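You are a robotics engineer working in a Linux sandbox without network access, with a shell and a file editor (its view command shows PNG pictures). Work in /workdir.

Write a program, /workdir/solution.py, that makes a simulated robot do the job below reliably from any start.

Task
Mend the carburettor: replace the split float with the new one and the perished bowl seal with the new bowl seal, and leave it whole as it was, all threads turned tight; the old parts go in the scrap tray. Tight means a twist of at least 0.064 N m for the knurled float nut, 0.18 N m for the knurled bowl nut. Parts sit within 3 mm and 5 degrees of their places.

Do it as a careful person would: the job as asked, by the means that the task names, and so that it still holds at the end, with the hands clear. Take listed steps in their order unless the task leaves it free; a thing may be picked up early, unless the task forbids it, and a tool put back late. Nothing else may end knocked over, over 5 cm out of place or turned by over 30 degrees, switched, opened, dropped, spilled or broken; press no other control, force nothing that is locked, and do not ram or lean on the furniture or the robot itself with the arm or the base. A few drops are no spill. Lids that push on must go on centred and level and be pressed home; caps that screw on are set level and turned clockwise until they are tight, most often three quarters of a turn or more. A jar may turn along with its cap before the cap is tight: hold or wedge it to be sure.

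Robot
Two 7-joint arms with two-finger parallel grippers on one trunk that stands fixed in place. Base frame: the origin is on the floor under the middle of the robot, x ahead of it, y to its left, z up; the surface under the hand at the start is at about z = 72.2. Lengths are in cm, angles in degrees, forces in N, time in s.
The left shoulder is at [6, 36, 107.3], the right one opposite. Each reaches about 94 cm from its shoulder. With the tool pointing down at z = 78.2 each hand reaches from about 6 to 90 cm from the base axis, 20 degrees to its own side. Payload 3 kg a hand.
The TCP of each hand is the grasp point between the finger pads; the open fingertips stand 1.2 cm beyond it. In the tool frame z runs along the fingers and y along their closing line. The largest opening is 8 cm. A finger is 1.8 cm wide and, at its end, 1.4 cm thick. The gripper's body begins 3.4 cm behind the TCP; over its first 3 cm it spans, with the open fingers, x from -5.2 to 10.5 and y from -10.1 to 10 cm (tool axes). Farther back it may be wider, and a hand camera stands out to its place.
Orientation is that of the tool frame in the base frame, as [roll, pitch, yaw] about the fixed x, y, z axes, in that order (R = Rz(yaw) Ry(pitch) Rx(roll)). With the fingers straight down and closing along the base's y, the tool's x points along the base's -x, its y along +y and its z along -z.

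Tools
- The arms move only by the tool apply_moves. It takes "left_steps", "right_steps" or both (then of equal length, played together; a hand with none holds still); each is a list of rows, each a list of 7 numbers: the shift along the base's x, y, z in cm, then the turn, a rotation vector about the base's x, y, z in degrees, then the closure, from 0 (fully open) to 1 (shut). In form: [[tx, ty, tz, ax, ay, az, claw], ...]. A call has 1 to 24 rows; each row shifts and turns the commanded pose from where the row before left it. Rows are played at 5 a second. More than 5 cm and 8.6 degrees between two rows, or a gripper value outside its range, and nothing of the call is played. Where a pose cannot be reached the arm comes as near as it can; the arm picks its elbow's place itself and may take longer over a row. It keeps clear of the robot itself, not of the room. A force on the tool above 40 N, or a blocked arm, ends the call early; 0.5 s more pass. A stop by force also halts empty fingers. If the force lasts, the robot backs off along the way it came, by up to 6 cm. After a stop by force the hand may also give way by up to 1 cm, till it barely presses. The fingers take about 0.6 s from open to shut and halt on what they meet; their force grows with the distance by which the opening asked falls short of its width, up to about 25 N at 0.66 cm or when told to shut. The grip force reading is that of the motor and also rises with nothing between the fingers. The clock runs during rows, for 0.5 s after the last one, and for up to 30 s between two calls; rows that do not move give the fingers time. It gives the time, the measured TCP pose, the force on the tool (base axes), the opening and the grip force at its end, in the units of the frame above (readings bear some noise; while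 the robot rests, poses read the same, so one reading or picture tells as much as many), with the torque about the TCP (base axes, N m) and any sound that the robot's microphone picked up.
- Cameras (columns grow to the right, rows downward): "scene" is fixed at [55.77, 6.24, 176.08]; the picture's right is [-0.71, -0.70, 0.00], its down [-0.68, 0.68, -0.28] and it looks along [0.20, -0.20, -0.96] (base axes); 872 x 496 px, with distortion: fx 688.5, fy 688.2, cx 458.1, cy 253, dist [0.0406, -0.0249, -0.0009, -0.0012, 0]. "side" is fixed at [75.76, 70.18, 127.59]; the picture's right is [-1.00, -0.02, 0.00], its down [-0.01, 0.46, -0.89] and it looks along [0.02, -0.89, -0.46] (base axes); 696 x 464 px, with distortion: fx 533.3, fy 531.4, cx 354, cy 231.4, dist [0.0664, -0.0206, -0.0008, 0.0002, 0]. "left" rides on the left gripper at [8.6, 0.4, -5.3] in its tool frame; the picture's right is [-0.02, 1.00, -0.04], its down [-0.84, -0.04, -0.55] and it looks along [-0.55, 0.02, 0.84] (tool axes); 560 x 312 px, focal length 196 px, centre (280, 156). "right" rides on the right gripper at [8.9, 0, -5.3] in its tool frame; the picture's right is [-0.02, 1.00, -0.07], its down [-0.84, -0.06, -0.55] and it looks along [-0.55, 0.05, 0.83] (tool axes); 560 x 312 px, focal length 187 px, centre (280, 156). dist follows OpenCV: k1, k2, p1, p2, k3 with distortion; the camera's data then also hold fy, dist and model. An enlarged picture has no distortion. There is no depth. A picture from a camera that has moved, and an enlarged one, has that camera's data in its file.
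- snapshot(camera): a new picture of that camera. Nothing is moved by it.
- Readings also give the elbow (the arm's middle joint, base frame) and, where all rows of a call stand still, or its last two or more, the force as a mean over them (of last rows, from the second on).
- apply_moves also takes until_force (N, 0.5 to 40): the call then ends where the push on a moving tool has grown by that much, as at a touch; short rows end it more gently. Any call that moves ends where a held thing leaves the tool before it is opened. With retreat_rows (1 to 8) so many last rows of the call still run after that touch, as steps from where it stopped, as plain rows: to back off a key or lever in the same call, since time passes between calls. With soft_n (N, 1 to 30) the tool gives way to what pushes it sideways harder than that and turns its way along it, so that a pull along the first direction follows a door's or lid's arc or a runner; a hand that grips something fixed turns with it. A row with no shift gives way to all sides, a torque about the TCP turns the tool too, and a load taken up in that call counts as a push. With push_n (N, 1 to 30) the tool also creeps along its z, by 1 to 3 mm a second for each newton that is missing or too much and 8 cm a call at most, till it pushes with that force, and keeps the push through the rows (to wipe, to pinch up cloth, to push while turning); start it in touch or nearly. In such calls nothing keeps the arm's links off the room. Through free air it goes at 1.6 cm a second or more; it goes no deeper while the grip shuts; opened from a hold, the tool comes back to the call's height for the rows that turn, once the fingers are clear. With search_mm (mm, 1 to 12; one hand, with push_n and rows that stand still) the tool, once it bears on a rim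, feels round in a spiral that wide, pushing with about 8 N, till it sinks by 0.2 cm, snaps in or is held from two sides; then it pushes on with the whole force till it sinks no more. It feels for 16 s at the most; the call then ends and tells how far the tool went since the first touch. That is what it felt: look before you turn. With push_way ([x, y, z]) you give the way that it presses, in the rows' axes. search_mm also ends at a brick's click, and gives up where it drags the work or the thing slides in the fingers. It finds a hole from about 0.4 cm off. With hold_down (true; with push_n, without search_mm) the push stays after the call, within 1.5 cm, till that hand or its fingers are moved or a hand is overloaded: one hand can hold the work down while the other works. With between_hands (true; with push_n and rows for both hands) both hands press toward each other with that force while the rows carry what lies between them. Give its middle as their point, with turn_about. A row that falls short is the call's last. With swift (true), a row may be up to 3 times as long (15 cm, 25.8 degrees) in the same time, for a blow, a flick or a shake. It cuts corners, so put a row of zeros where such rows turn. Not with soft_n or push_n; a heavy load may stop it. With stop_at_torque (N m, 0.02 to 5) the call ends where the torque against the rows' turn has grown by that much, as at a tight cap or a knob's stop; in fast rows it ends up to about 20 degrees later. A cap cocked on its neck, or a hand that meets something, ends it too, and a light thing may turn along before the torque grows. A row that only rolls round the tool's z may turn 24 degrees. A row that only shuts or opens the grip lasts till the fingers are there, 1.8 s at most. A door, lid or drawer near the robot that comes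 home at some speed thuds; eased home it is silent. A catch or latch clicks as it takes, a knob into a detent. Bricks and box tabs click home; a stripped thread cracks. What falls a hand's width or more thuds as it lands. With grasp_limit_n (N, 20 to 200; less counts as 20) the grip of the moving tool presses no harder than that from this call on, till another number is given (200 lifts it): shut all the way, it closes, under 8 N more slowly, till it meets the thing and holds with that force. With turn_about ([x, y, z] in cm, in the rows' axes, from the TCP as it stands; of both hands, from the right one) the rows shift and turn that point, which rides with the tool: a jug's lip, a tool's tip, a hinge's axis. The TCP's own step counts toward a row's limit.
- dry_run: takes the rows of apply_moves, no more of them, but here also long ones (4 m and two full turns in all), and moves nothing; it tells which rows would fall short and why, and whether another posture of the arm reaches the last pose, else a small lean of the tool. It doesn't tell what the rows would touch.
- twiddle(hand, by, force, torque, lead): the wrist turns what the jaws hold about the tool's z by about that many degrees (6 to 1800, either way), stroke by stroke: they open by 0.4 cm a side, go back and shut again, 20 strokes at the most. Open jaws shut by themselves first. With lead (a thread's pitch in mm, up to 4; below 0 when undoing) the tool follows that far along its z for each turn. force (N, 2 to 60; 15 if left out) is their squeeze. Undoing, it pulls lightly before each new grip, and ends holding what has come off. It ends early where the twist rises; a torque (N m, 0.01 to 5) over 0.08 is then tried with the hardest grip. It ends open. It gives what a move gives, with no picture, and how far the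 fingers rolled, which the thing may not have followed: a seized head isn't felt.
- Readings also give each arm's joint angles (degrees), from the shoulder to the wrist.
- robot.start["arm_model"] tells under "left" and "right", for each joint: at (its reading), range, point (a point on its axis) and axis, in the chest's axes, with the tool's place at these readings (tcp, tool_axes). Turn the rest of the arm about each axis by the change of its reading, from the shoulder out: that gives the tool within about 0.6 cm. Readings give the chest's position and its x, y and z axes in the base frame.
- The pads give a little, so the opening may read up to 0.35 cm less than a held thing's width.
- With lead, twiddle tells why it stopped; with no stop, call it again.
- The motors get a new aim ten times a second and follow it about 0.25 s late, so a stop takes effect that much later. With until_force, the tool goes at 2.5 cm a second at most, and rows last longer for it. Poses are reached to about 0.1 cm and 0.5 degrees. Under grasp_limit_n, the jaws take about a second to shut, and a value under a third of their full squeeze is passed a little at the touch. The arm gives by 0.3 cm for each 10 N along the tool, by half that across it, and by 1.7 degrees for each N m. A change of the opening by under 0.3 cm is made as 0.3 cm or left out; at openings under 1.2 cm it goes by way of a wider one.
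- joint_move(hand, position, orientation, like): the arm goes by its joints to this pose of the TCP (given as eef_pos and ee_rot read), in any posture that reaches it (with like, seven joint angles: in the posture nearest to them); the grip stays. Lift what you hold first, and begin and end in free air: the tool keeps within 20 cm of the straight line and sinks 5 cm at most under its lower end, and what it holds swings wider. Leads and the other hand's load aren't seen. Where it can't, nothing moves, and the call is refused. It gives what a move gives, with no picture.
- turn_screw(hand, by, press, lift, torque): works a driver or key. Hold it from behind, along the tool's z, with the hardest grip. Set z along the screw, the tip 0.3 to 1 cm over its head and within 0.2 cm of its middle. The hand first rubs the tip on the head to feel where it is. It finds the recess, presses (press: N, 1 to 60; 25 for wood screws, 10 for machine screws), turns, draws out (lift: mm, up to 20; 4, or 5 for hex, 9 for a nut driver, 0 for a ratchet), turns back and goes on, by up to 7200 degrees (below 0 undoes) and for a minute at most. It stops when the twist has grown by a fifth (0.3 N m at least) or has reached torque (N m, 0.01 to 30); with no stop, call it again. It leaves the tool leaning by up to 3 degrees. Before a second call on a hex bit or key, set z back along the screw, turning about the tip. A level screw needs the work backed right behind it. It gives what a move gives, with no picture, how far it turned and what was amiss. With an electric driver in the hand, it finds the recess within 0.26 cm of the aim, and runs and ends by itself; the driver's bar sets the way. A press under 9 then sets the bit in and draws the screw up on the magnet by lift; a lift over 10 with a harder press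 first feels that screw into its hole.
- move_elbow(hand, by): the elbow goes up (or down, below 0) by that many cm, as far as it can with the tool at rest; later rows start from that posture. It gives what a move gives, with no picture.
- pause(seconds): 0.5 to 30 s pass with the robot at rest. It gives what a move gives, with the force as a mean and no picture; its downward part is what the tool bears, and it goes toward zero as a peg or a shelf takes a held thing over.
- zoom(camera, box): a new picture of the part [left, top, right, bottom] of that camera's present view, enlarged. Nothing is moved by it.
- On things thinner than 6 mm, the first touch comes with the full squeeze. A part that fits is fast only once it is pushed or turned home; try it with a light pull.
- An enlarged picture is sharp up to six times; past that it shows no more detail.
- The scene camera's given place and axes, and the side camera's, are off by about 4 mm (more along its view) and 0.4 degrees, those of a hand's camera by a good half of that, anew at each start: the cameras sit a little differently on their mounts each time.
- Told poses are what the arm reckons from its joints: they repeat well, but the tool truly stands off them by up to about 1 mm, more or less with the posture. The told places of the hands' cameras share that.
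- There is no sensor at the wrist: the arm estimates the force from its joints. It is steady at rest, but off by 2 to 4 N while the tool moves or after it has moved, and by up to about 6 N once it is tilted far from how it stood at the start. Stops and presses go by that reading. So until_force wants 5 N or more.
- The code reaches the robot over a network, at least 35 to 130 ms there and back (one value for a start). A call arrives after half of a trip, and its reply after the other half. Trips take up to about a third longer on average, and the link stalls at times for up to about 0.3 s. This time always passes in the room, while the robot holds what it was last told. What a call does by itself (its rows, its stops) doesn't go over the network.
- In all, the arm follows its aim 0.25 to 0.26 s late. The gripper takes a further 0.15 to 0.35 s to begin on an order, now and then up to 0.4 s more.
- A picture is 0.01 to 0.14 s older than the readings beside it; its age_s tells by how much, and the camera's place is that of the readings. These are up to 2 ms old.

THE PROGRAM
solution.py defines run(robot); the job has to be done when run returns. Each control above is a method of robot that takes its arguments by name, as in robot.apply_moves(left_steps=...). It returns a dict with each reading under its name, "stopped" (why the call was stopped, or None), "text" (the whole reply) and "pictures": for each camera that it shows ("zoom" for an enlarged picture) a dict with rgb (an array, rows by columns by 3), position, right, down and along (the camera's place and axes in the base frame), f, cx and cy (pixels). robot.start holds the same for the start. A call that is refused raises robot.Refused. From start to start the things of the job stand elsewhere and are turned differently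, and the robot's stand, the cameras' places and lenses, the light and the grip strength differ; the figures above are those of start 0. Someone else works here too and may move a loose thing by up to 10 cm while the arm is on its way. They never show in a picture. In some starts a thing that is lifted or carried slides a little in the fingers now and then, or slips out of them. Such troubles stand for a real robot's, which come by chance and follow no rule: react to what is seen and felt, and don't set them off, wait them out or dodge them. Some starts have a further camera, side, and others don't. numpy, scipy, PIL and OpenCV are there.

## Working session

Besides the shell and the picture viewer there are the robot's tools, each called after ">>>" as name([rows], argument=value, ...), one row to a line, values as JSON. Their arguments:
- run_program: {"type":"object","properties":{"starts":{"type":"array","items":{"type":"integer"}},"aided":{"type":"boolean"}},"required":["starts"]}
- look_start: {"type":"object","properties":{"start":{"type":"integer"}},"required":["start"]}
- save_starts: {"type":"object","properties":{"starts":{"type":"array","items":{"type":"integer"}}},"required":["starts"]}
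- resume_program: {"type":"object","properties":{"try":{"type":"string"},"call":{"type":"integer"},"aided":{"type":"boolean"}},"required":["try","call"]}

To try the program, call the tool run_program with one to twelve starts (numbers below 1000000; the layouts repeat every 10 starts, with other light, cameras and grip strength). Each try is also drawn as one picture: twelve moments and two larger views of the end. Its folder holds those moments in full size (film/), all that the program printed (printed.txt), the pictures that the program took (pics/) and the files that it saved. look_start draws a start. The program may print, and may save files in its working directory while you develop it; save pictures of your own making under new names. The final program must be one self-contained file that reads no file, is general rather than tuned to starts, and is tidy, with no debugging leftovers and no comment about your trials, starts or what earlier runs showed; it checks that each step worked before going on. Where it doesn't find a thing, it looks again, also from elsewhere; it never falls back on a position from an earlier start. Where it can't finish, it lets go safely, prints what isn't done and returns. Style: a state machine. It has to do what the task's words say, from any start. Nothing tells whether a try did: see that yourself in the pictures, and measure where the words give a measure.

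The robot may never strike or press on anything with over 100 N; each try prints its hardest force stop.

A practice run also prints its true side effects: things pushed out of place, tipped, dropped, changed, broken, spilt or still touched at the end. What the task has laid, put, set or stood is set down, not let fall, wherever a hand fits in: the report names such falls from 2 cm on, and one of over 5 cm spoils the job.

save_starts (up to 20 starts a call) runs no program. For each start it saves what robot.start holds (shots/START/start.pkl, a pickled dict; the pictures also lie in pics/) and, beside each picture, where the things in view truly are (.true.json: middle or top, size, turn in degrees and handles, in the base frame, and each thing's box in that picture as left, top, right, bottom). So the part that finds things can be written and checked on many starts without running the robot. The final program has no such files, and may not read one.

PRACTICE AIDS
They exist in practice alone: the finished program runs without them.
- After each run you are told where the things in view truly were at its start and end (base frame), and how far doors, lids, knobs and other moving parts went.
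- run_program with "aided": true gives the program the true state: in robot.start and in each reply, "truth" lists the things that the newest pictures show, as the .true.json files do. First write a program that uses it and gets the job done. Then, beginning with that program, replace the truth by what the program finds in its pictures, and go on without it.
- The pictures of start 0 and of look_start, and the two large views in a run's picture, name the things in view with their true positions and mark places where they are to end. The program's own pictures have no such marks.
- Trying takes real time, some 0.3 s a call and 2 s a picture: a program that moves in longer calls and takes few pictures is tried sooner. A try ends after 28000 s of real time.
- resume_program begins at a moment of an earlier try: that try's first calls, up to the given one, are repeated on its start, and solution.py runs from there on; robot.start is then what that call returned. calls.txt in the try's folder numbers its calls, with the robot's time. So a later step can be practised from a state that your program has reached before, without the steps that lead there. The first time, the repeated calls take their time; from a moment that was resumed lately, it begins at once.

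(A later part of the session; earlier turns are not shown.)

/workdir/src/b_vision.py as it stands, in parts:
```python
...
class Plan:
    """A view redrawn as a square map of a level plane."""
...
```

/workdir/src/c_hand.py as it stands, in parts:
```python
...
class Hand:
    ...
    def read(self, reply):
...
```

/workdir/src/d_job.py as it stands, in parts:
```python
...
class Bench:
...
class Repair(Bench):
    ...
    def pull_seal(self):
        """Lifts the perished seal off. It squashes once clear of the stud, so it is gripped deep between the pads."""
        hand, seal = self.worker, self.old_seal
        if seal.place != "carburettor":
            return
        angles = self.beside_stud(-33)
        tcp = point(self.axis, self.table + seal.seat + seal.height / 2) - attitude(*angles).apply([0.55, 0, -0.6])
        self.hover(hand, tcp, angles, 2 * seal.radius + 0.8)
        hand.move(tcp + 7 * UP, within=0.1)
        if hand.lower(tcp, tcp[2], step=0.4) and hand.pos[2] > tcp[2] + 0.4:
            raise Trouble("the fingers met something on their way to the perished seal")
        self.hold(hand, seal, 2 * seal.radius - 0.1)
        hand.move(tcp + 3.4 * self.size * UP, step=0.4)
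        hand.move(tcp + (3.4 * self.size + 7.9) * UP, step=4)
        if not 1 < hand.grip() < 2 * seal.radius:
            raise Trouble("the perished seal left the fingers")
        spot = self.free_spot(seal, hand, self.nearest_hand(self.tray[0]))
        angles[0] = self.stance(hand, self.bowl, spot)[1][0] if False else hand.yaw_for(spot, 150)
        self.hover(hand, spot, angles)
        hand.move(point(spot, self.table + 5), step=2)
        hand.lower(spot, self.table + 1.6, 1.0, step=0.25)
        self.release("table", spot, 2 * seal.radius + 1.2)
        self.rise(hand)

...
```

```bash
cd /workdir && cat > src/z_dev.py <<'EOF'


# ================= development wrapper
import pickle, base64, time, traceback, json, inspect
_LOG = open('log.txt', 'w'); _SAMPLES = []
def log(*a):
    print(*a, file=_LOG); _LOG.flush()
def _r(v, n=2): return np.round(np.asarray(v, float), n).tolist()
class Proxy:
    def __init__(s, robot, n=0):
        s._r = robot; s.start = robot.start; s.Refused = robot.Refused; s.n = n; s.T = {}; s.job = None
    def __getattr__(s, name):
        def call(**kw):
            rep = getattr(s._r, name)(**kw); s.n += 1
            who = [f.function for f in inspect.stack(0)[1:7] if f.function not in ('play', 'travel', 'call', '<lambda>', '<genexpr>', 'run', 'step', 'w')][:3]
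            t = rep.get('truth'); ch = ''
            if t:
                for o in (t['things'] if isinstance(t, dict) else t):
                    v = (o.get('centre', o.get('top')), o.get('tilt'), o.get('yaw'))
                    if s.T.get(o['name']) != v: ch += f" [{o['name']} {v[0]} t{v[1]} y{v[2]}]"
                    s.T[o['name']] = v
            h = kw.get('hand') or ('left' if 'left_steps' in kw else 'right' if 'right_steps' in kw else None)
            opt = {k: (round(v, 3) if isinstance(v, float) else v) for k, v in kw.items() if not k.endswith('steps') and k != 'hand'}
            if h:
                skip = ('time_s', 'left_', 'right_', 'chest', 'right joints', 'left joints')
                ex = ' | '.join(l for l in rep['text'].split('\n') if not l.startswith(skip)).replace('the force on the tool changed by as much as was asked', 'TOUCH')
                rows = np.array(kw.get(h+'_steps', [[0]*7]))
                e = (Rotation.from_euler('xyz', rep[h+'_ee_rot'], degrees=True)*FINGERS_DOWN.inv()).as_euler('ZYX', degrees=True)*[1,-1,1]
                log(s.n, rep['time_s'], '<'.join(who), h[0].upper(), f"n{len(rows)} d{_r(rows[:,:3].sum(0))} o{8-8*rows[-1,6]:.1f}", opt or '', 'p', rep[h+'_eef_pos'], 'a', _r(e,1), 'F', rep[h+'_ft_force'], 'w', rep[h+'_width'], 'g', rep[h+'_gripper_force'], ex[:160], ch)
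            else:
                log(s.n, name, '<'.join(who), opt, ch)
                for cam, p in rep.get('pictures', {}).items():
                    q = dict(p); q['rgb'] = cv2.imencode('.png', np.ascontiguousarray(p['rgb'][..., ::-1]))[1]
                    j = s.job
                    pickle.dump(dict(n=s.n, cam=kw.get('camera'), kind=name, who=who, pic=q, truth=dict(s.T), table=j.table, size=j.size, axis=j.axis, state=_STATE[0], part=_STATE[1]), _PICS); _PICS.flush()
            return rep
        return call
_STATE = ['', '']; _PICS = open('views.pkl', 'wb')
def _dump(job):
    d = {k: v for k, v in job.__dict__.items() if k not in ('robot', 'hands', 'parts', 'worker', 'held', 'holder', 'room') and not isinstance(v, Part)}
    d['_parts'] = [dict(p.__dict__) for p in job.parts]
    d['_hands'] = [{k: v for k, v in h.__dict__.items() if k != 'robot'} for h in job.hands]
    d['_ix'] = [None if x is None else L.index(x) for x, L in ((job.worker, job.hands), (job.holder, job.hands), (job.held, job.parts))]
    d['_room'] = None if job.room is None else (job.room[0].xy[0, 0], job.room[0].step, job.room[1].astype(np.float16))
    return d
def _load(job, d):
    for p, v in zip(job.parts, d.pop('_parts')): p.__dict__.update(v)
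    for p, v in zip(job.hands, d.pop('_hands')): p.__dict__.update(v)
    a, b, c = d.pop('_ix')
    job.worker = None if a is None else job.hands[a]; job.holder = None if b is None else job.hands[b]; job.held = None if c is None else job.parts[c]
    room = d.pop('_room')
    if room:
        pl = Plan.__new__(Plan); pl.step = room[1]; t = np.arange(len(room[2]))*room[1]
        pl.xy = np.stack(np.meshgrid(room[0][0]+t, room[0][1]+t), -1); job.room = pl, room[2].astype(float)
    job.__dict__.update(d)
_states, _run, _spot, _best = states, run, Bench.spot_part, Plan.best
def spot_part(self, hand, part, *a, **k):
    _STATE[1] = part.name
    r = _spot(self, hand, part, *a, **k); log('   SPOT', part.name, r, None if part.at is None else _r(part.at), 'err', _r(hand.sight_error)); _STATE[1] = ''
    return r
Bench.spot_part = spot_part
def best(self, scores):
    r = _best(self, scores); log('      best', round(r[0], 2), _r(r[1])); return r
Plan.best = best
def states(job):
    job.robot.job = job
    S = _states(job); snaps = {}
    skip = [None]
    if RESUME:
        import zlib
        skip[0], d = pickle.loads(zlib.decompress(base64.b64decode(RESUME[1]))); _load(job, d)
    def wrap(name, f):
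        def step():
            if skip[0] and skip[0] != name: return
            if skip[0] and 'before' in globals(): before(job)
            skip[0] = None
            if STOP and name == STOP: raise SystemExit
            _STATE[0] = name; log('=====', name, 'call', job.robot.n, 'axis', None if job.axis is None else _r(job.axis), 'table', round(job.table, 2), 'size', round(job.size, 3), 'front', job.front, 'real', round(time.time()-_T0))
            snaps[job.robot.n] = (name, pickle.loads(pickle.dumps(_dump(job)))); pickle.dump(snaps, open('snaps.pkl', 'wb'))
            try: return f()
            except Trouble as e:
                log('!!!!! TROUBLE', name, e); print('T', job.robot.n, name, ':', e); raise
        return step
    return [(s[0], wrap(s[0], s[1]), *s[2:]) for s in S]
_T0 = time.time()
def run(robot):
    p = Proxy(robot, RESUME[0] if RESUME else 0)
    if RESUME: p.start = robot.pause(seconds=0.5); p.n += 1
    try: _run(p)
    except SystemExit: pass
    except Trouble: pass
    except Exception: log(traceback.format_exc()); print(traceback.format_exc()[-600:])
    print('real', round(time.time()-_T0))
EOF
cat > build.py <<'EOF'
import sys, pickle, base64, zlib, glob, argparse
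ap = argparse.ArgumentParser(); ap.add_argument('--final', action='store_true'); ap.add_argument('--resume', nargs=2); ap.add_argument('--stop'); ap.add_argument('--extra')
a = ap.parse_args()
s = ''.join(open(f).read() for f in sorted(glob.glob('src/[a-y]_*.py')))
if not a.final:
    R = None
    if a.resume:
        snaps = pickle.load(open(glob.glob(f'runs/{a.resume[0]}*/snaps.pkl')[0], 'rb'))
        n = int(a.resume[1]) if a.resume[1].isdigit() else [k for k, v in snaps.items() if v[0] == a.resume[1]][0]
        print('resume at call', n, snaps[n][0])
        R = (n, base64.b64encode(zlib.compress(pickle.dumps(snaps[n]))))
    s += f'\nRESUME = {R!r}\nSTOP = {a.stop!r}\n' + open('src/z_dev.py').read()
    if a.extra: s += open(a.extra).read()
open('solution.py', 'w').write(s); compile(s, 'solution.py', 'exec')
EOF
sed -i 's/angles\[0\] = self.stance(hand, self.bowl, spot)\[1\]\[0\] if False else hand.yaw_for(spot, 150)/angles[0] = hand.yaw_for(spot, 150)/' src/d_job.py
python3 build.py --stop "take off the fibre washer"
```

```text
(no output)
```

>>> run_program(starts=[1,2,3,6], aided=true)

```text
start 1: the program ran to its end; ended at 160 s after 93 calls; force stops 0; side effects: none; picture: runs/029_start1/film.png
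truly, at the start (base frame, cm): new bowl seal middle [79.2, -23.8, 71.6], turned -63.0 degrees; new float middle [70.2, -28.8, 72.2], turned -82.0 degrees; float bowl middle [74.6, -3.4, 80.2], turned -95.0 degrees; knurled bowl nut middle [74.6, -3.4, 83.5], turned -95.0 degrees; perished bowl seal middle [74.6, -3.4, 78.0], turned -95.0 degrees; carb scrap top [84.7, 21.8, 71.8], turned -111.0 degrees; scrap tray middle [84.7, 21.8, 72.5], turned -111.0 degrees; leaflet middle [100.5, -18.2, 84.2], turned -84.0 degrees
truly, at the end (base frame, cm): new bowl seal middle [79.2, -23.8, 71.6], turned -63.0 degrees; new float middle [70.2, -28.8, 72.2], turned -82.0 degrees; float bowl middle [74.6, -3.4, 80.3], turned -95.0 degrees; fibre washer middle [74.6, -3.4, 82.5], turned -95.0 degrees; knurled bowl nut middle [66.6, -19.0, 72.2], turned -151.0 degrees; perished bowl seal middle [74.6, -3.4, 78.0], turned -95.0 degrees; carb scrap top [84.7, 21.8, 71.8], turned -111.0 degrees; leaflet middle [100.5, -18.2, 84.2], turned -84.0 degrees
real 222

start 2: the program ran to its end; ended at 152 s after 90 calls; force stops 0; side effects: none; picture: runs/029_start2/film.png
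truly, at the start (base frame, cm): new bowl seal middle [72.9, -16.9, 72.5], turned -98.0 degrees; new float middle [75.3, 0.1, 73.1], turned -109.0 degrees; float bowl middle [73.9, 9.5, 81.3], turned -87.0 degrees; fibre washer middle [73.9, 9.5, 83.5], turned -87.0 degrees; knurled bowl nut middle [73.9, 9.5, 84.7], turned -17.0 degrees; perished bowl seal middle [73.9, 9.5, 79.0], turned -87.0 degrees; carb scrap top [81.5, 40.5, 72.8], turned -74.0 degrees
truly, at the end (base frame, cm): new bowl seal middle [72.9, -16.9, 72.5], turned -98.0 degrees; new float middle [75.3, 0.1, 73.1], turned -109.0 degrees; float bowl middle [73.9, 9.5, 81.3], turned -87.0 degrees; fibre washer middle [73.9, 9.5, 83.5], turned -87.0 degrees; knurled bowl nut middle [69.6, 26.9, 73.1], turned 37.0 degrees; perished bowl seal middle [73.9, 9.5, 79.0], turned -87.0 degrees; carb scrap top [81.5, 40.5, 72.8], turned -74.0 degrees; scrap tray middle [81.5, 40.5, 73.5], turned -74.0 degrees; leaflet middle [106.2, 9.8, 86.7], turned -99.0 degrees
real 188

start 3: the program ran to its end; ended at 129 s after 79 calls; force stops 0; side effects: none; picture: runs/029_start3/film.png
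truly, at the start (base frame, cm): new bowl seal middle [68.9, -19.8, 73.1], turned -70.0 degrees; new float middle [67.4, -6.0, 73.7], turned -85.0 degrees; float bowl middle [72.3, 8.7, 82.4], turned -88.0 degrees; fibre washer middle [72.3, 8.7, 84.8], turned -88.0 degrees; knurled bowl nut middle [72.3, 8.7, 85.9], turned 173.0 degrees; perished bowl seal middle [72.3, 8.7, 80.0], turned -88.0 degrees; carb scrap top [79.0, 36.0, 73.2], turned -102.0 degrees
truly, at the end (base frame, cm): new bowl seal middle [68.9, -19.8, 73.1], turned -70.0 degrees; new float middle [67.4, -6.0, 73.7], turned -85.0 degrees; float bowl middle [72.3, 8.7, 82.4], turned -88.0 degrees; fibre washer middle [72.3, 8.7, 84.8], turned -88.0 degrees; knurled bowl nut middle [63.9, 25.1, 73.7], turned 14.0 degrees; perished bowl seal middle [72.3, 8.7, 80.0], turned -88.0 degrees; carb scrap top [79.0, 36.0, 73.2], turned -102.0 degrees; scrap tray middle [79.0, 36.0, 73.9], turned -102.0 degrees; leaflet middle [103.7, 13.0, 85.4], turned -74.0 degrees
real 167

start 6: the program ran to its end; ended at 156 s after 92 calls; force stops 1, the hardest at 40 N; side effects: none; picture: runs/029_start6/film.png
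truly, at the start (base frame, cm): new bowl seal middle [70.4, -26.7, 73.0], turned -88.0 degrees; new float middle [78.1, -20.3, 73.6], turned -144.0 degrees; float bowl middle [74.8, -0.8, 82.1], turned -95.0 degrees; fibre washer middle [74.8, -0.8, 84.4], turned -95.0 degrees; knurled bowl nut middle [74.8, -0.8, 85.6], turned 88.0 degrees; perished bowl seal middle [74.8, -0.8, 79.7], turned -95.0 degrees; carb scrap top [85.9, 28.4, 73.1], turned -92.0 degrees
truly, at the end (base frame, cm): new bowl seal middle [70.4, -26.7, 73.0], turned -88.0 degrees; new float middle [78.1, -20.3, 73.6], turned -144.0 degrees; float bowl middle [74.8, -0.8, 82.1], turned -95.0 degrees; fibre washer middle [74.8, -0.8, 84.4], turned -95.0 degrees; knurled bowl nut middle [66.8, -16.9, 73.6], turned 32.0 degrees; perished bowl seal middle [74.8, -0.8, 79.7], turned -95.0 degrees; carb scrap top [85.9, 28.4, 73.1], turned -92.0 degrees; leaflet middle [103.0, -9.6, 86.1], turned -98.0 degrees
real 212
```

```bash
cd /workdir; ls runs | tail -4; ls runs/029*
```

```text
029_start1
029_start2
029_start3
029_start6
runs/029_start1:
calls.txt
film
film.png
log.txt
pics
printed.txt
snaps.pkl
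solution.py
views.pkl

runs/029_start2:
calls.txt
film
film.png
log.txt
pics
printed.txt
snaps.pkl
solution.py
views.pkl

runs/029_start3:
calls.txt
film
film.png
log.txt
pics
printed.txt
snaps.pkl
solution.py
views.pkl

runs/029_start6:
calls.txt
film
film.png
log.txt
pics
printed.txt
snaps.pkl
solution.py
views.pkl
```

```bash
cd /workdir && cut -c1-210 runs/029_start6/log.txt | grep -v "best" | head -62; grep -n "N \|force" runs/029_start6/log.txt | grep -v until_force | cut -c1-300; grep best runs/029_start6/log.txt | tr '\n' ' ' | tr -s ' '
```

```text
===== find the things call 0 axis None table 72.2 size 1.0 front None real 0
1 2.8 move<park<park_all L n7 d[-12.12, 25.4, -5.52] o8.0  p [40.08, 41.92, 105.01] a [10.0, 0.1, -0.1] F [-1.6, -0.4, -1.8] w 8.01 g 0.2   [new bowl seal [70.4, -26.7, 73.0] t0 y-88.0] [new float [78.1, -20.3,
2 4.9 move<park<park_all R n7 d[-20.31, -19.24, -2.53] o8.0  p [39.96, -41.98, 104.98] a [-9.8, -0.0, 0.0] F [-1.1, 1.2, 2.1] w 8.01 g 0.0  
3 snapshot look<survey<<module> {'camera': 'scene'} 
4 zoom look_closer<survey<<module> {'camera': 'scene', 'box': [304, 198, 545, 336]} 
5 zoom look_closer<survey<<module> {'camera': 'scene', 'box': [212, 341, 483, 496]} 
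6 zoom look_closer<survey<<module> {'camera': 'scene', 'box': [295, 236, 542, 376]} 
===== measure the carburettor call 6 axis [76.2, -0.95] table 72.2 size 1.0 front 174.0 real 14
7 14.0 move<hover<measure R n24 d[31.05, 35.18, -10.55] o0.0  p [70.93, -6.74, 94.44] a [175.6, 0.2, 0.0] F [-2.8, 1.1, 0.7] w 0.0 g 27.5   [leaflet [103.0, -9.6, 86.1] t0 y-98.0] [scrap tray [85.9, 28.4, 73.8]
8 15.4 move<hover<measure R n4 d[5.17, 5.86, -1.76] o0.0  p [76.07, -0.85, 92.73] a [-153.7, 0.2, 0.0] F [-3.2, 1.0, 0.7] w 0.0 g 27.2  
9 snapshot look<look_closer<measure {'camera': 'right'} 
10 zoom look_closer<measure<<module> {'camera': 'right', 'box': [146, 73, 428, 230]} 
11 20.9 move<hover<measure R n23 d[0.09, -0.07, -0.02] o0.0  p [76.08, -0.86, 92.73] a [26.4, -0.0, 0.1] F [-0.4, 0.6, -0.1] w 0.0 g 27.4  
12 snapshot look<look_closer<measure {'camera': 'right'} 
13 zoom look_closer<measure<<module> {'camera': 'right', 'box': [143, 74, 424, 230]} 
14 22.1 move<measure R n2 d[-1.54, 0.05, -3.3] o0.0  p [74.57, -0.83, 89.51] a [26.7, -0.0, 0.1] F [-1.0, 1.1, -0.4] w 0.0 g 26.8  
15 24.3 feel<lower<touch_height R n24 d[0.02, -0.01, -7.04] o0.0 {'until_force': 5.0} p [74.53, -0.84, 87.65] a [26.6, -0.1, 0.1] F [-2.8, 0.3, 2.8] w 0.0 g 27.0 stopped in row 8 (right hand): TOUCH; the comman
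16 25.6 feel<lower<touch_height R n24 d[0.05, -0.01, -3.59] o0.0 {'until_force': 5.0} p [74.52, -0.85, 87.65] a [26.6, -0.1, 0.1] F [-2.6, 0.1, 2.5] w 0.0 g 27.3 stopped in row 4 (right hand): TOUCH; the comman
17 26.8 move<rise<hover R n3 d[0.0, 0.0, 5.03] o0.0  p [74.57, -0.82, 92.62] a [26.6, -0.0, 0.1] F [-1.3, 1.0, -2.2] w 0.0 g 27.4  
18 28.6 move<hover<measure R n6 d[-6.84, -15.61, 0.03] o0.0  p [67.68, -16.38, 92.79] a [17.6, 0.1, -0.0] F [-1.9, 2.6, 1.1] w 0.0 g 27.0  
19 30.7 move<measure R n8 d[0.01, -0.04, -15.6] o0.0  p [67.71, -16.37, 77.19] a [17.5, -0.2, -0.2] F [-3.1, 1.0, 1.8] w 0.0 g 27.9  
20 33.7 feel<lower<touch_height R n23 d[-0.0, -0.04, -6.74] o0.0 {'until_force': 5.0} p [67.73, -16.39, 73.98] a [17.5, -0.2, -0.1] F [-2.4, -0.5, 0.1] w 1.0 g 0.1 stops so far: 1, the hardest at 40 N | stopped
21 34.9 feel<lower<touch_height R n24 d[-0.03, -0.06, -3.56] o0.0 {'until_force': 5.0} p [67.72, -16.36, 73.97] a [17.5, -0.2, -0.1] F [-2.7, -0.3, 0.5] w 0.0 g 0.1 stops so far: 1, the hardest at 40 N | stoppe
22 37.0 move<rise<measure R n8 d[0.0, 0.0, 18.71] o0.0  p [67.67, -16.4, 92.66] a [17.5, -0.2, -0.2] F [-2.2, 1.6, -0.5] w 0.0 g 0.1 stops so far: 1, the hardest at 40 N 
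===== take off the bowl nut call 22 axis [74.6, -0.85] table 72.75 size 1.105 front 174.0 real 42
23 40.2 move<hover<straddle R n12 d[6.91, 15.53, -1.74] o4.1  p [74.69, -0.91, 90.93] a [109.2, 0.2, -0.0] F [-3.4, -0.9, 1.1] w 4.13 g 0.1 stops so far: 1, the hardest at 40 N 
24 41.0 move<straddle<unscrew R n1 d[-0.05, 0.03, -2.08] o4.1  p [74.65, -0.87, 88.86] a [109.1, 0.3, -0.1] F [-1.7, 1.3, 1.8] w 4.13 g 0.1 stops so far: 1, the hardest at 40 N 
25 43.5 feel<lower<straddle R n10 d[-0.02, 0.01, -2.71] o4.1 {'until_force': 5.0} p [74.63, -0.86, 86.13] a [109.1, 0.3, 0.0] F [-2.1, 2.3, 1.3] w 4.13 g 0.1 stops so far: 1, the hardest at 40 N 
26 44.3 move<swivel<unscrew R n1 d[-0.02, 0.0, 0.01] o4.1  p [74.64, -0.89, 86.1] a [109.1, -0.5, 0.0] F [-1.6, 1.2, 1.0] w 4.13 g 0.1 stops so far: 1, the hardest at 40 N 
27 45.6 grip<centre_on_nut<unscrew R n1 d[0.0, 0.0, 0.0] o0.0  p [74.77, -0.84, 86.14] a [109.1, -0.5, -0.1] F [2.6, 3.1, 0.9] w 2.52 g 34.9 stops so far: 1, the hardest at 40 N 
28 47.2 grip<unscrew<take_off R n1 d[0.0, 0.0, 0.0] o3.7  p [74.77, -0.84, 86.13] a [109.1, -0.5, -0.1] F [-2.7, 0.8, 0.9] w 3.71 g 0.0 stops so far: 1, the hardest at 40 N 
29 48.6 roll<swivel<unscrew R n4 d[0.0, 0.0, 0.0] o3.7  p [74.66, -0.85, 86.2] a [18.6, -0.2, 0.1] F [-1.7, -0.5, 1.0] w 3.71 g 0.0 stops so far: 1, the hardest at 40 N 
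30 49.4 move<swivel<unscrew R n1 d[0.06, 0.05, -0.02] o3.7  p [74.65, -0.88, 86.16] a [19.8, -0.2, 0.1] F [-1.2, 0.1, 1.0] w 3.71 g 0.0 stops so far: 1, the hardest at 40 N 
31 50.1 move<swivel<unscrew R n1 d[0.1, 0.08, -0.02] o3.7  p [74.79, -0.77, 86.04] a [19.2, 0.1, -0.3] F [-1.6, 0.9, 1.2] w 3.71 g 0.0 stops so far: 1, the hardest at 40 N 
32 51.0 move<swivel<unscrew R n1 d[-0.04, -0.03, 0.1] o3.7  p [74.8, -0.85, 86.16] a [19.2, -0.2, 0.1] F [-1.4, 1.0, 0.9] w 3.71 g 0.0 stops so far: 1, the hardest at 40 N 
33 52.2 grip<centre_on_nut<unscrew R n1 d[0.0, 0.0, 0.0] o0.0  p [74.77, -0.85, 86.18] a [19.2, -0.2, 0.1] F [-1.5, 1.0, 1.3] w 2.5 g 34.6 stops so far: 1, the hardest at 40 N 
34 53.3 grip<unscrew<take_off R n1 d[0.0, 0.0, 0.0] o3.7  p [74.8, -0.76, 86.16] a [19.2, -0.2, 0.1] F [-1.5, 0.7, 1.3] w 3.71 g 0.1 stops so far: 1, the hardest at 40 N 
35 54.7 roll<swivel<unscrew R n4 d[0.0, 0.0, 0.0] o3.7  p [74.77, -0.81, 86.16] a [-71.5, -0.1, 0.0] F [-1.1, 1.0, -0.2] w 3.71 g 0.0 stops so far: 1, the hardest at 40 N 
36 55.4 move<swivel<unscrew R n1 d[-0.01, -0.04, -0.02] o3.7  p [74.68, -0.88, 86.13] a [-70.4, 0.2, 0.3] F [-2.1, 1.1, 1.5] w 3.71 g 0.1 stops so far: 1, the hardest at 40 N 
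37 56.6 grip<centre_on_nut<unscrew R n1 d[0.0, 0.0, 0.0] o0.0  p [74.76, -0.8, 86.13] a [-70.4, 0.2, 0.3] F [-0.6, 1.4, 1.5] w 2.52 g 34.9 stops so far: 1, the hardest at 40 N 
38 59.6 roll<unscrew<take_off R n12 d[0.0, 0.0, 0.09] o0.0  p [74.81, -0.81, 86.24] a [-142.0, 0.0, 0.2] F [1.5, -0.2, -1.0] w 2.52 g 35.1 stops so far: 1, the hardest at 40 N  [knurled bowl nut [74.8, -0.8, 85
39 61.3 feel<is_on_thread<unscrew R n8 d[0.03, 0.01, 0.71] o0.0 {'until_force': 6.5} p [74.81, -0.81, 86.24] a [-141.9, -0.0, 0.1] F [-1.4, 0.1, -0.4] w 2.52 g 35.1 stops so far: 1, the hardest at 40 N | stoppe
40 62.4 grip<unscrew<take_off R n1 d[0.0, 0.0, 0.0] o3.7  p [74.72, -0.82, 86.26] a [-142.4, -0.0, 0.1] F [-1.7, 2.3, 0.9] w 3.71 g 0.0 stops so far: 1, the hardest at 40 N 
41 65.7 roll<swivel<unscrew R n13 d[0.0, 0.0, 0.0] o3.7  p [74.74, -0.83, 86.24] a [-71.0, 0.1, 0.0] F [-1.4, 1.8, 1.2] w 3.71 g 0.1 stops so far: 1, the hardest at 40 N 
42 66.5 move<swivel<unscrew R n1 d[0.02, -0.02, -0.01] o3.7  p [74.74, -0.83, 86.3] a [-70.7, 0.1, -0.0] F [-0.9, 2.1, 1.7] w 3.71 g 0.1 stops so far: 1, the hardest at 40 N 
43 67.8 grip<centre_on_nut<unscrew R n1 d[0.0, 0.0, 0.0] o0.0  p [74.77, -0.83, 86.28] a [-70.7, 0.1, 0.1] F [0.4, 2.6, 1.3] w 2.52 g 35.0 stops so far: 1, the hardest at 40 N 
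44 70.8 roll<unscrew<take_off R n12 d[0.0, 0.0, 0.09] o0.0  p [74.79, -0.81, 86.36] a [-142.7, -0.2, 0.2] F [-2.4, 0.4, 0.2] w 2.52 g 35.3 stops so far: 1, the hardest at 40 N  [knurled bowl nut [74.8, -0.8, 85
45 72.3 feel<is_on_thread<unscrew R n7 d[0.01, 0.01, 0.7] o0.0 {'until_force': 6.5} p [74.79, -0.81, 86.36] a [-142.9, -0.2, 0.1] F [-2.9, 0.4, -0.6] w 2.52 g 35.1 stops so far: 1, the hardest at 40 N | stopped
46 73.3 grip<unscrew<take_off R n1 d[0.0, 0.0, 0.0] o3.7  p [74.8, -0.81, 86.37] a [-142.9, -0.2, 0.2] F [-2.5, 0.7, 0.1] w 3.72 g 0.0 stops so far: 1, the hardest at 40 N 
47 76.2 roll<swivel<unscrew R n12 d[0.0, 0.0, 0.0] o3.7  p [74.75, -0.88, 86.41] a [-71.2, -0.1, 0.1] F [-1.0, 1.8, 0.6] w 3.72 g 0.1 stops so far: 1, the hardest at 40 N 
48 77.0 move<swivel<unscrew R n1 d[-0.0, 0.01, -0.07] o3.7  p [74.78, -0.79, 86.27] a [-70.6, -0.1, 0.1] F [-1.6, 0.8, 2.2] w 3.72 g 0.0 stops so far: 1, the hardest at 40 N 
49 78.2 grip<centre_on_nut<unscrew R n1 d[0.0, 0.0, 0.0] o0.0  p [74.77, -0.8, 86.28] a [-70.7, -0.1, 0.1] F [-2.0, 0.5, 2.4] w 2.48 g 35.0 stops so far: 1, the hardest at 40 N  [knurled bowl nut [74.8, -0.8, 8
50 81.9 roll<unscrew<take_off R n12 d[0.0, 0.0, 0.09] o0.0  p [74.77, -0.82, 86.36] a [-142.5, -0.0, 0.1] F [-1.5, 2.2, -0.7] w 2.48 g 35.1 stops so far: 1, the hardest at 40 N  [knurled bowl nut [74.8, -0.8, 8
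51 83.4 feel<is_on_thread<unscrew R n7 d[-0.0, -0.01, 0.69] o0.0 {'until_force': 6.5} p [74.77, -0.82, 86.36] a [-142.5, -0.0, 0.1] F [-2.4, 1.9, -0.3] w 2.48 g 34.6 stops so far: 1, the hardest at 40 N | stopp
52 85.3 grip<unscrew<take_off R n1 d[0.0, 0.0, 0.0] o3.7  p [74.79, -0.81, 86.25] a [-142.5, -0.0, 0.1] F [-1.2, 2.6, -0.1] w 3.69 g 0.0 stops so far: 1, the hardest at 40 N 
53 88.5 roll<swivel<unscrew R n13 d[0.0, 0.0, 0.0] o3.7  p [74.76, -0.83, 86.34] a [-71.0, 0.1, -0.0] F [-0.1, 1.2, 1.2] w 3.69 g 0.0 stops so far: 1, the hardest at 40 N 
54 89.3 move<swivel<unscrew R n1 d[0.0, -0.01, 0.09] o3.7  p [74.76, -0.84, 86.41] a [-70.6, 0.1, 0.0] F [-0.4, 2.2, 0.7] w 3.69 g 0.0 stops so far: 1, the hardest at 40 N 
55 90.4 grip<centre_on_nut<unscrew R n1 d[0.0, 0.0, 0.0] o0.0  p [74.77, -0.83, 86.4] a [-70.5, 0.1, 0.0] F [0.9, 2.5, 0.8] w 2.52 g 34.9 stops so far: 1, the hardest at 40 N 
56 93.4 roll<unscrew<take_off R n12 d[0.0, 0.0, 0.09] o0.0  p [74.79, -0.83, 86.48] a [-142.3, -0.2, 0.1] F [-1.7, 2.6, -0.1] w 2.52 g 35.3 stops so far: 1, the hardest at 40 N  [knurled bowl nut [74.8, -0.8, 8
57 94.8 feel<is_on_thread<unscrew R n7 d[0.01, 0.0, 0.69] o0.0 {'until_force': 6.5} p [74.79, -0.84, 86.48] a [-142.4, -0.2, 0.1] F [-2.3, 2.3, -1.3] w 2.52 g 34.7 stops so far: 1, the hardest at 40 N | stopped
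58 95.8 grip<unscrew<take_off R n1 d[0.0, 0.0, 0.0] o3.7  p [74.8, -0.83, 86.49] a [-142.4, -0.2, 0.1] F [-1.9, 2.5, -0.5] w 3.72 g 0.0 stops so far: 1, the hardest at 40 N 
59 99.0 roll<swivel<unscrew R n13 d[0.0, 0.0, 0.0] o3.7  p [74.75, -0.83, 86.51] a [-71.4, -0.1, 0.1] F [-1.6, 1.7, 1.2] w 3.72 g 0.0 stops so far: 1, the hardest at 40 N 
39:22 37.0 move<rise<measure R n8 d[0.0, 0.0, 18.71] o0.0  p [67.67, -16.4, 92.66] a [17.5, -0.2, -0.2] F [-2.2, 1.6, -0.5] w 0.0 g 0.1 stops so far: 1, the hardest at 40 N 
41:23 40.2 move<hover<straddle R n12 d[6.91, 15.53, -1.74] o4.1  p [74.69, -0.91, 90.93] a [109.2, 0.2, -0.0] F [-3.4, -0.9, 1.1] w 4.13 g 0.1 stops so far: 1, the hardest at 40 N 
42:24 41.0 move<straddle<unscrew R n1 d[-0.05, 0.03, -2.08] o4.1  p [74.65, -0.87, 88.86] a [109.1, 0.3, -0.1] F [-1.7, 1.3, 1.8] w 4.13 g 0.1 stops so far: 1, the hardest at 40 N 
44:26 44.3 move<swivel<unscrew R n1 d[-0.02, 0.0, 0.01] o4.1  p [74.64, -0.89, 86.1] a [109.1, -0.5, 0.0] F [-1.6, 1.2, 1.0] w 4.13 g 0.1 stops so far: 1, the hardest at 40 N 
45:27 45.6 grip<centre_on_nut<unscrew R n1 d[0.0, 0.0, 0.0] o0.0  p [74.77, -0.84, 86.14] a [109.1, -0.5, -0.1] F [2.6, 3.1, 0.9] w 2.52 g 34.9 stops so far: 1, the hardest at 40 N 
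46:28 47.2 grip<unscrew<take_off R n1 d[0.0, 0.0, 0.0] o3.7  p [74.77, -0.84, 86.13] a [109.1, -0.5, -0.1] F [-2.7, 0.8, 0.9] w 3.71 g 0.0 stops so far: 1, the hardest at 40 N 
47:29 48.6 roll<swivel<unscrew R n4 d[0.0, 0.0, 0.0] o3.7  p [74.66, -0.85, 86.2] a [18.6, -0.2, 0.1] F [-1.7, -0.5, 1.0] w 3.71 g 0.0 stops so far: 1, the hardest at 40 N 
48:30 49.4 move<swivel<unscrew R n1 d[0.06, 0.05, -0.02] o3.7  p [74.65, -0.88, 86.16] a [19.8, -0.2, 0.1] F [-1.2, 0.1, 1.0] w 3.71 g 0.0 stops so far: 1, the hardest at 40 N 
49:31 50.1 move<swivel<unscrew R n1 d[0.1, 0.08, -0.02] o3.7  p [74.79, -0.77, 86.04] a [19.2, 0.1, -0.3] F [-1.6, 0.9, 1.2] w 3.71 g 0.0 stops so far: 1, the hardest at 40 N 
50:32 51.0 move<swivel<unscrew R n1 d[-0.04, -0.03, 0.1] o3.7  p [74.8, -0.85, 86.16] a [19.2, -0.2, 0.1] F [-1.4, 1.0, 0.9] w 3.71 g 0.0 stops so far: 1, the hardest at 40 N 
51:33 52.2 grip<centre_on_nut<unscrew R n1 d[0.0, 0.0, 0.0] o0.0  p [74.77, -0.85, 86.18] a [19.2, -0.2, 0.1] F [-1.5, 1.0, 1.3] w 2.5 g 34.6 stops so far: 1, the hardest at 40 N 
52:34 53.3 grip<unscrew<take_off R n1 d[0.0, 0.0, 0.0] o3.7  p [74.8, -0.76, 86.16] a [19.2, -0.2, 0.1] F [-1.5, 0.7, 1.3] w 3.71 g 0.1 stops so far: 1, the hardest at 40 N 
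53:35 54.7 roll<swivel<unscrew R n4 d[0.0, 0.0, 0.0] o3.7  p [74.77, -0.81, 86.16] a [-71.5, -0.1, 0.0] F [-1.1, 1.0, -0.2] w 3.71 g 0.0 stops so far: 1, the hardest at 40 N 
54:36 55.4 move<swivel<unscrew R n1 d[-0.01, -0.04, -0.02] o3.7  p [74.68, -0.88, 86.13] a [-70.4, 0.2, 0.3] F [-2.1, 1.1, 1.5] w 3.71 g 0.1 stops so far: 1, the hardest at 40 N 
55:37 56.6 grip<centre_on_nut<unscrew R n1 d[0.0, 0.0, 0.0] o0.0  p [74.76, -0.8, 86.13] a [-70.4, 0.2, 0.3] F [-0.6, 1.4, 1.5] w 2.52 g 34.9 stops so far: 1, the hardest at 40 N 
56:38 59.6 roll<unscrew<take_off R n12 d[0.0, 0.0, 0.09] o0.0  p [74.81, -0.81, 86.24] a [-142.0, 0.0, 0.2] F [1.5, -0.2, -1.0] w 2.52 g 35.1 stops so far: 1, the hardest at 40 N  [knurled bowl nut [74.8, -0.8, 85.7] t0 y16.0]
58:40 62.4 grip<unscrew<take_off R n1 d[0.0, 0.0, 0.0] o3.7  p [74.72, -0.82, 86.26] a [-142.4, -0.0, 0.1] F [-1.7, 2.3, 0.9] w 3.71 g 0.0 stops so far: 1, the hardest at 40 N 
59:41 65.7 roll<swivel<unscrew R n13 d[0.0, 0.0, 0.0] o3.7  p [74.74, -0.83, 86.24] a [-71.0, 0.1, 0.0] F [-1.4, 1.8, 1.2] w 3.71 g 0.1 stops so far: 1, the hardest at 40 N 
60:42 66.5 move<swivel<unscrew R n1 d[0.02, -0.02, -0.01] o3.7  p [74.74, -0.83, 86.3] a [-70.7, 0.1, -0.0] F [-0.9, 2.1, 1.7] w 3.71 g 0.1 stops so far: 1, the hardest at 40 N 
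61:43 67.8 grip<centre_on_nut<unscrew R n1 d[0.0, 0.0, 0.0] o0.0  p [74.77, -0.83, 86.28] a [-70.7, 0.1, 0.1] F [0.4, 2.6, 1.3] w 2.52 g 35.0 stops so far: 1, the hardest at 40 N 
62:44 70.8 roll<unscrew<take_off R n12 d[0.0, 0.0, 0.09] o0.0  p [74.79, -0.81, 86.36] a [-142.7, -0.2, 0.2] F [-2.4, 0.4, 0.2] w 2.52 g 35.3 stops so far: 1, the hardest at 40 N  [knurled bowl nut [74.8, -0.8, 85.8] t0 y-56.0]
64:46 73.3 grip<unscrew<take_off R n1 d[0.0, 0.0, 0.0] o3.7  p [74.8, -0.81, 86.37] a [-142.9, -0.2, 0.2] F [-2.5, 0.7, 0.1] w 3.72 g 0.0 stops so far: 1, the hardest at 40 N 
65:47 76.2 roll<swivel<unscrew R n12 d[0.0, 0.0, 0.0] o3.7  p [74.75, -0.88, 86.41] a [-71.2, -0.1, 0.1] F [-1.0, 1.8, 0.6] w 3.72 g 0.1 stops so far: 1, the hardest at 40 N 
66:48 77.0 move<swivel<unscrew R n1 d[-0.0, 0.01, -0.07] o3.7  p [74.78, -0.79, 86.27] a [-70.6, -0.1, 0.1] F [-1.6, 0.8, 2.2] w 3.72 g 0.0 stops so far: 1, the hardest at 40 N 
67:49 78.2 grip<centre_on_nut<unscrew R n1 d[0.0, 0.0, 0.0] o0.0  p [74.77, -0.8, 86.28] a [-70.7, -0.1, 0.1] F [-2.0, 0.5, 2.4] w 2.48 g 35.0 stops so far: 1, the hardest at 40 N  [knurled bowl nut [74.8, -0.8, 85.8] t0 y-56.0]
68:50 81.9 roll<unscrew<take_off R n12 d[0.0, 0.0, 0.09] o0.0  p [74.77, -0.82, 86.36] a [-142.5, -0.0, 0.1] F [-1.5, 2.2, -0.7] w 2.48 g 35.1 stops so far: 1, the hardest at 40 N  [knurled bowl nut [74.8, -0.8, 85.8] t0 y-128.0]
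70:52 85.3 grip<unscrew<take_off R n1 d[0.0, 0.0, 0.0] o3.7  p [74.79, -0.81, 86.25] a [-142.5, -0.0, 0.1] F [-1.2, 2.6, -0.1] w 3.69 g 0.0 stops so far: 1, the hardest at 40 N 
71:53 88.5 roll<swivel<unscrew R n13 d[0.0, 0.0, 0.0] o3.7  p [74.76, -0.83, 86.34] a [-71.0, 0.1, -0.0] F [-0.1, 1.2, 1.2] w 3.69 g 0.0 stops so far: 1, the hardest at 40 N 
72:54 89.3 move<swivel<unscrew R n1 d[0.0, -0.01, 0.09] o3.7  p [74.76, -0.84, 86.41] a [-70.6, 0.1, 0.0] F [-0.4, 2.2, 0.7] w 3.69 g 0.0 stops so far: 1, the hardest at 40 N 
73:55 90.4 grip<centre_on_nut<unscrew R n1 d[0.0, 0.0, 0.0] o0.0  p [74.77, -0.83, 86.4] a [-70.5, 0.1, 0.0] F [0.9, 2.5, 0.8] w 2.52 g 34.9 stops so far: 1, the hardest at 40 N 
74:56 93.4 roll<unscrew<take_off R n12 d[0.0, 0.0, 0.09] o0.0  p [74.79, -0.83, 86.48] a [-142.3, -0.2, 0.1] F [-1.7, 2.6, -0.1] w 2.52 g 35.3 stops so far: 1, the hardest at 40 N  [knurled bowl nut [74.8, -0.8, 85.9] t0 y160.0]
76:58 95.8 grip<unscrew<take_off R n1 d[0.0, 0.0, 0.0] o3.7  p [74.8, -0.83, 86.49] a [-142.4, -0.2, 0.1] F [-1.9, 2.5, -0.5] w 3.72 g 0.0 stops so far: 1, the hardest at 40 N 
77:59 99.0 roll<swivel<unscrew R n13 d[0.0, 0.0, 0.0] o3.7  p [74.75, -0.83, 86.51] a [-71.4, -0.1, 0.1] F [-1.6, 1.7, 1.2] w 3.72 g 0.0 stops so far: 1, the hardest at 40 N 
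78:60 99.8 move<swivel<unscrew R n1 d[0.0, -0.0, -0.0] o3.7  p [74.75, -0.84, 86.49] a [-70.8, -0.1, 0.1] F [-2.1, 1.5, 1.4] w 3.72 g 0.2 stops so far: 1, the hardest at 40 N 
79:61 100.8 grip<centre_on_nut<unscrew R n1 d[0.0, 0.0, 0.0] o0.0  p [74.78, -0.79, 86.52] a [-70.8, 0.3, -0.2] F [-1.5, 2.7, 1.6] w 2.5 g 34.9 stops so far: 1, the hardest at 40 N 
80:62 103.8 roll<unscrew<take_off R n12 d[0.0, 0.0, 0.09] o0.0  p [74.81, -0.8, 86.63] a [-142.2, -0.1, -0.2] F [1.2, 1.9, 0.7] w 2.5 g 35.1 stops so far: 1, the hardest at 40 N  [knurled bowl nut [74.8, -0.8, 86.0] t0 y88.0]
82:64 106.4 grip<unscrew<take_off R n1 d[0.0, 0.0, 0.0] o3.7  p [74.76, -0.91, 86.61] a [-142.6, -0.1, -0.1] F [-1.3, 0.7, 1.3] w 3.71 g 0.0 stops so far: 1, the hardest at 40 N  [knurled bowl nut [74.8, -0.8, 86.0] t0 y87.0]
83:65 109.6 roll<swivel<unscrew R n13 d[0.0, 0.0, 0.0] o3.7  p [74.79, -0.84, 86.73] a [-71.2, -0.1, -0.1] F [-1.6, 2.2, 0.5] w 3.71 g 0.0 stops so far: 1, the hardest at 40 N 
84:66 110.3 move<swivel<unscrew R n1 d[-0.01, 0.02, -0.09] o3.7  p [74.79, -0.89, 86.56] a [-70.5, 0.2, 0.1] F [-0.8, 1.8, -0.2] w 3.71 g 0.0 stops so far: 1, the hardest at 40 N 
85:67 111.6 grip<centre_on_nut<unscrew R n1 d[0.0, 0.0, 0.0] o0.0  p [74.78, -0.84, 86.51] a [-70.5, 0.1, 0.1] F [2.2, 3.0, -0.5] w 2.52 g 35.0 stops so far: 1, the hardest at 40 N 
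86:68 114.6 roll<unscrew<take_off R n12 d[0.0, 0.0, 0.09] o0.0  p [74.79, -0.81, 86.65] a [-142.2, 0.2, 0.1] F [-1.4, 1.6, -2.4] w 2.52 g 35.2 stops so far: 1, the hardest at 40 N  [knurled bowl nut [74.8, -0.8, 86.1] t0 y16.0]
88:70 117.5 grip<unscrew<take_off R n1 d[0.0, 0.0, 0.0] o3.7  p [74.8, -0.81, 86.66] a [-142.3, 0.2, 0.1] F [-1.9, 1.7, -0.2] w 3.71 g 0.0 stops so far: 1, the hardest at 40 N 
89:71 120.7 roll<swivel<unscrew R n13 d[0.0, 0.0, 0.0] o3.7  p [74.79, -0.79, 86.69] a [-71.6, 0.1, 0.1] F [-1.4, -0.3, -1.3] w 3.71 g 0.0 stops so far: 1, the hardest at 40 N 
90:72 121.5 move<swivel<unscrew R n1 d[-0.01, -0.03, 0.0] o3.7  p [74.78, -0.81, 86.66] a [-70.2, 0.1, 0.1] F [-1.2, 1.0, -0.2] w 3.71 g 0.1 stops so far: 1, the hardest at 40 N 
91:73 122.7 grip<centre_on_nut<unscrew R n1 d[0.0, 0.0, 0.0] o0.0  p [74.79, -0.81, 86.67] a [-70.2, 0.1, 0.1] F [-0.6, 1.1, -0.4] w 2.52 g 34.7 stops so far: 1, the hardest at 40 N 
92:74 125.6 roll<unscrew<take_off R n12 d[0.0, 0.0, 0.09] o0.0  p [74.77, -0.83, 86.73] a [-142.1, 0.1, 0.0] F [-0.2, 0.8, -0.2] w 2.52 g 35.3 stops so far: 1, the hardest at 40 N  [knurled bowl nut [74.8, -0.8, 86.2] t0 y-56.0]
94:76 128.1 grip<unscrew<take_off R n1 d[0.0, 0.0, 0.0] o3.7  p [74.77, -0.83, 86.75] a [-142.3, 0.1, -0.0] F [-0.4, 0.2, -0.1] w 3.72 g 0.1 stops so far: 1, the hardest at 40 N 
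95:77 131.2 roll<swivel<unscrew R n13 d[0.0, 0.0, 0.0] o3.7  p [74.73, -0.87, 86.72] a [-71.3, -0.1, 0.0] F [-2.2, 0.5, 0.4] w 3.72 g 0.2 stops so far: 1, the hardest at 40 N 
96:78 132.0 move<swivel<unscrew R n1 d[0.03, 0.03, 0.03] o3.7  p [74.73, -0.88, 86.72] a [-70.8, -0.1, -0.0] F [-1.9, 1.0, 0.1] w 3.72 g 0.0 stops so far: 1, the hardest at 40 N 
97:79 133.0 grip<centre_on_nut<unscrew R n1 d[0.0, 0.0, 0.0] o0.0  p [74.77, -0.76, 86.78] a [-70.4, 0.1, -0.3] F [-1.9, 1.5, 0.6] w 2.48 g 35.0 stops so far: 1, the hardest at 40 N 
98:80 136.0 roll<unscrew<take_off R n12 d[0.0, 0.0, 0.09] o0.0  p [74.84, -0.8, 86.92] a [-142.5, 0.2, -0.3] F [1.1, 1.3, -1.0] w 2.48 g 35.2 stops so far: 1, the hardest at 40 N  [knurled bowl nut [74.7, -0.8, 86.3] t0 y-129.0]
100:82 138.9 grip<hold<unscrew R n1 d[0.0, 0.0, 0.0] o0.0  p [74.75, -0.86, 87.58] a [-142.7, 0.3, -0.3] F [-0.3, 0.9, -1.7] w 2.48 g 34.9 stops so far: 1, the hardest at 40 N 
102:84 140.6 move<rise<draw_off R n2 d[-0.02, -0.02, 3.48] o0.0  p [74.73, -0.85, 91.33] a [-142.7, 0.3, -0.3] F [-0.3, 2.1, -1.5] w 2.48 g 34.7 stops so far: 1, the hardest at 40 N  [knurled bowl nut [74.6, -0.9, 90.7] t0 y-129.0]
104:85 146.0 move<hover<set_down R n24 d[-7.41, -14.84, -0.01] o0.0  p [67.22, -15.78, 91.32] a [33.1, -0.0, 0.1] F [-0.9, 2.8, 0.6] w 2.48 g 34.9 stops so far: 1, the hardest at 40 N  [knurled bowl nut [67.3, -15.7, 90.7] t1 y47.0]
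105:86 147.0 move<hover<set_down R n2 d[-0.62, -1.24, -0.0] o0.0  p [66.63, -16.91, 91.34] a [17.7, -0.0, 0.2] F [-1.5, 2.5, -0.7] w 2.48 g 35.2 stops so far: 1, the hardest at 40 N  [knurled bowl nut [66.7, -16.9, 90.7] t1 y31.0]
106:87 149.2 move<set_down<put_aside R n8 d[0.06, -0.0, -14.4] o0.0  p [66.71, -16.98, 76.95] a [17.7, -0.0, 0.2] F [-2.3, 1.4, 0.6] w 2.48 g 35.0 stops so far: 1, the hardest at 40 N  [knurled bowl nut [66.8, -16.9, 76.3] t1 y32.0]
108:89 154.4 grip<release<put_aside R n1 d[0.0, 0.0, 0.0] o3.4  p [66.73, -16.99, 74.19] a [17.8, -0.0, 0.2] F [-1.6, 1.7, 1.5] w 3.38 g 0.1 stops so far: 1, the hardest at 40 N  [knurled bowl nut [66.8, -16.9, 73.6] t0 y32.0]
109:90 156.3 move<rise<put_aside R n7 d[0.0, 0.0, 16.74] o3.4  p [66.72, -17.0, 90.94] a [17.8, -0.0, 0.2] F [-1.1, 0.7, -0.9] w 3.38 g 0.1 stops so far: 1, the hardest at 40 N 
 best 0.65 [76.2, -0.8] best 0.68 [76.2, -0.95] best 0.49 [53.8, 22.6] best 0.47 [53.8, 22.6] best 0.37 [70.8, 3.0] best 0.27 [70.8, 3.3] best 0.71 [79.35, -20.45] best 0.9 [79.2, -20.45] best 0.96 [79.2, -20.45] best 0.86 [71.25, -26.75] best 0.86 [71.4, -26.9] best 0.93 [71.55, -26.9] best 0.59 [74.1, -1.55] best 0.66 [75.1, -0.15] best 6.17 [67.7, -16.45] best 5.99 [66.7, -16.95] best 0.66 [66.45, -16.71] 
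```

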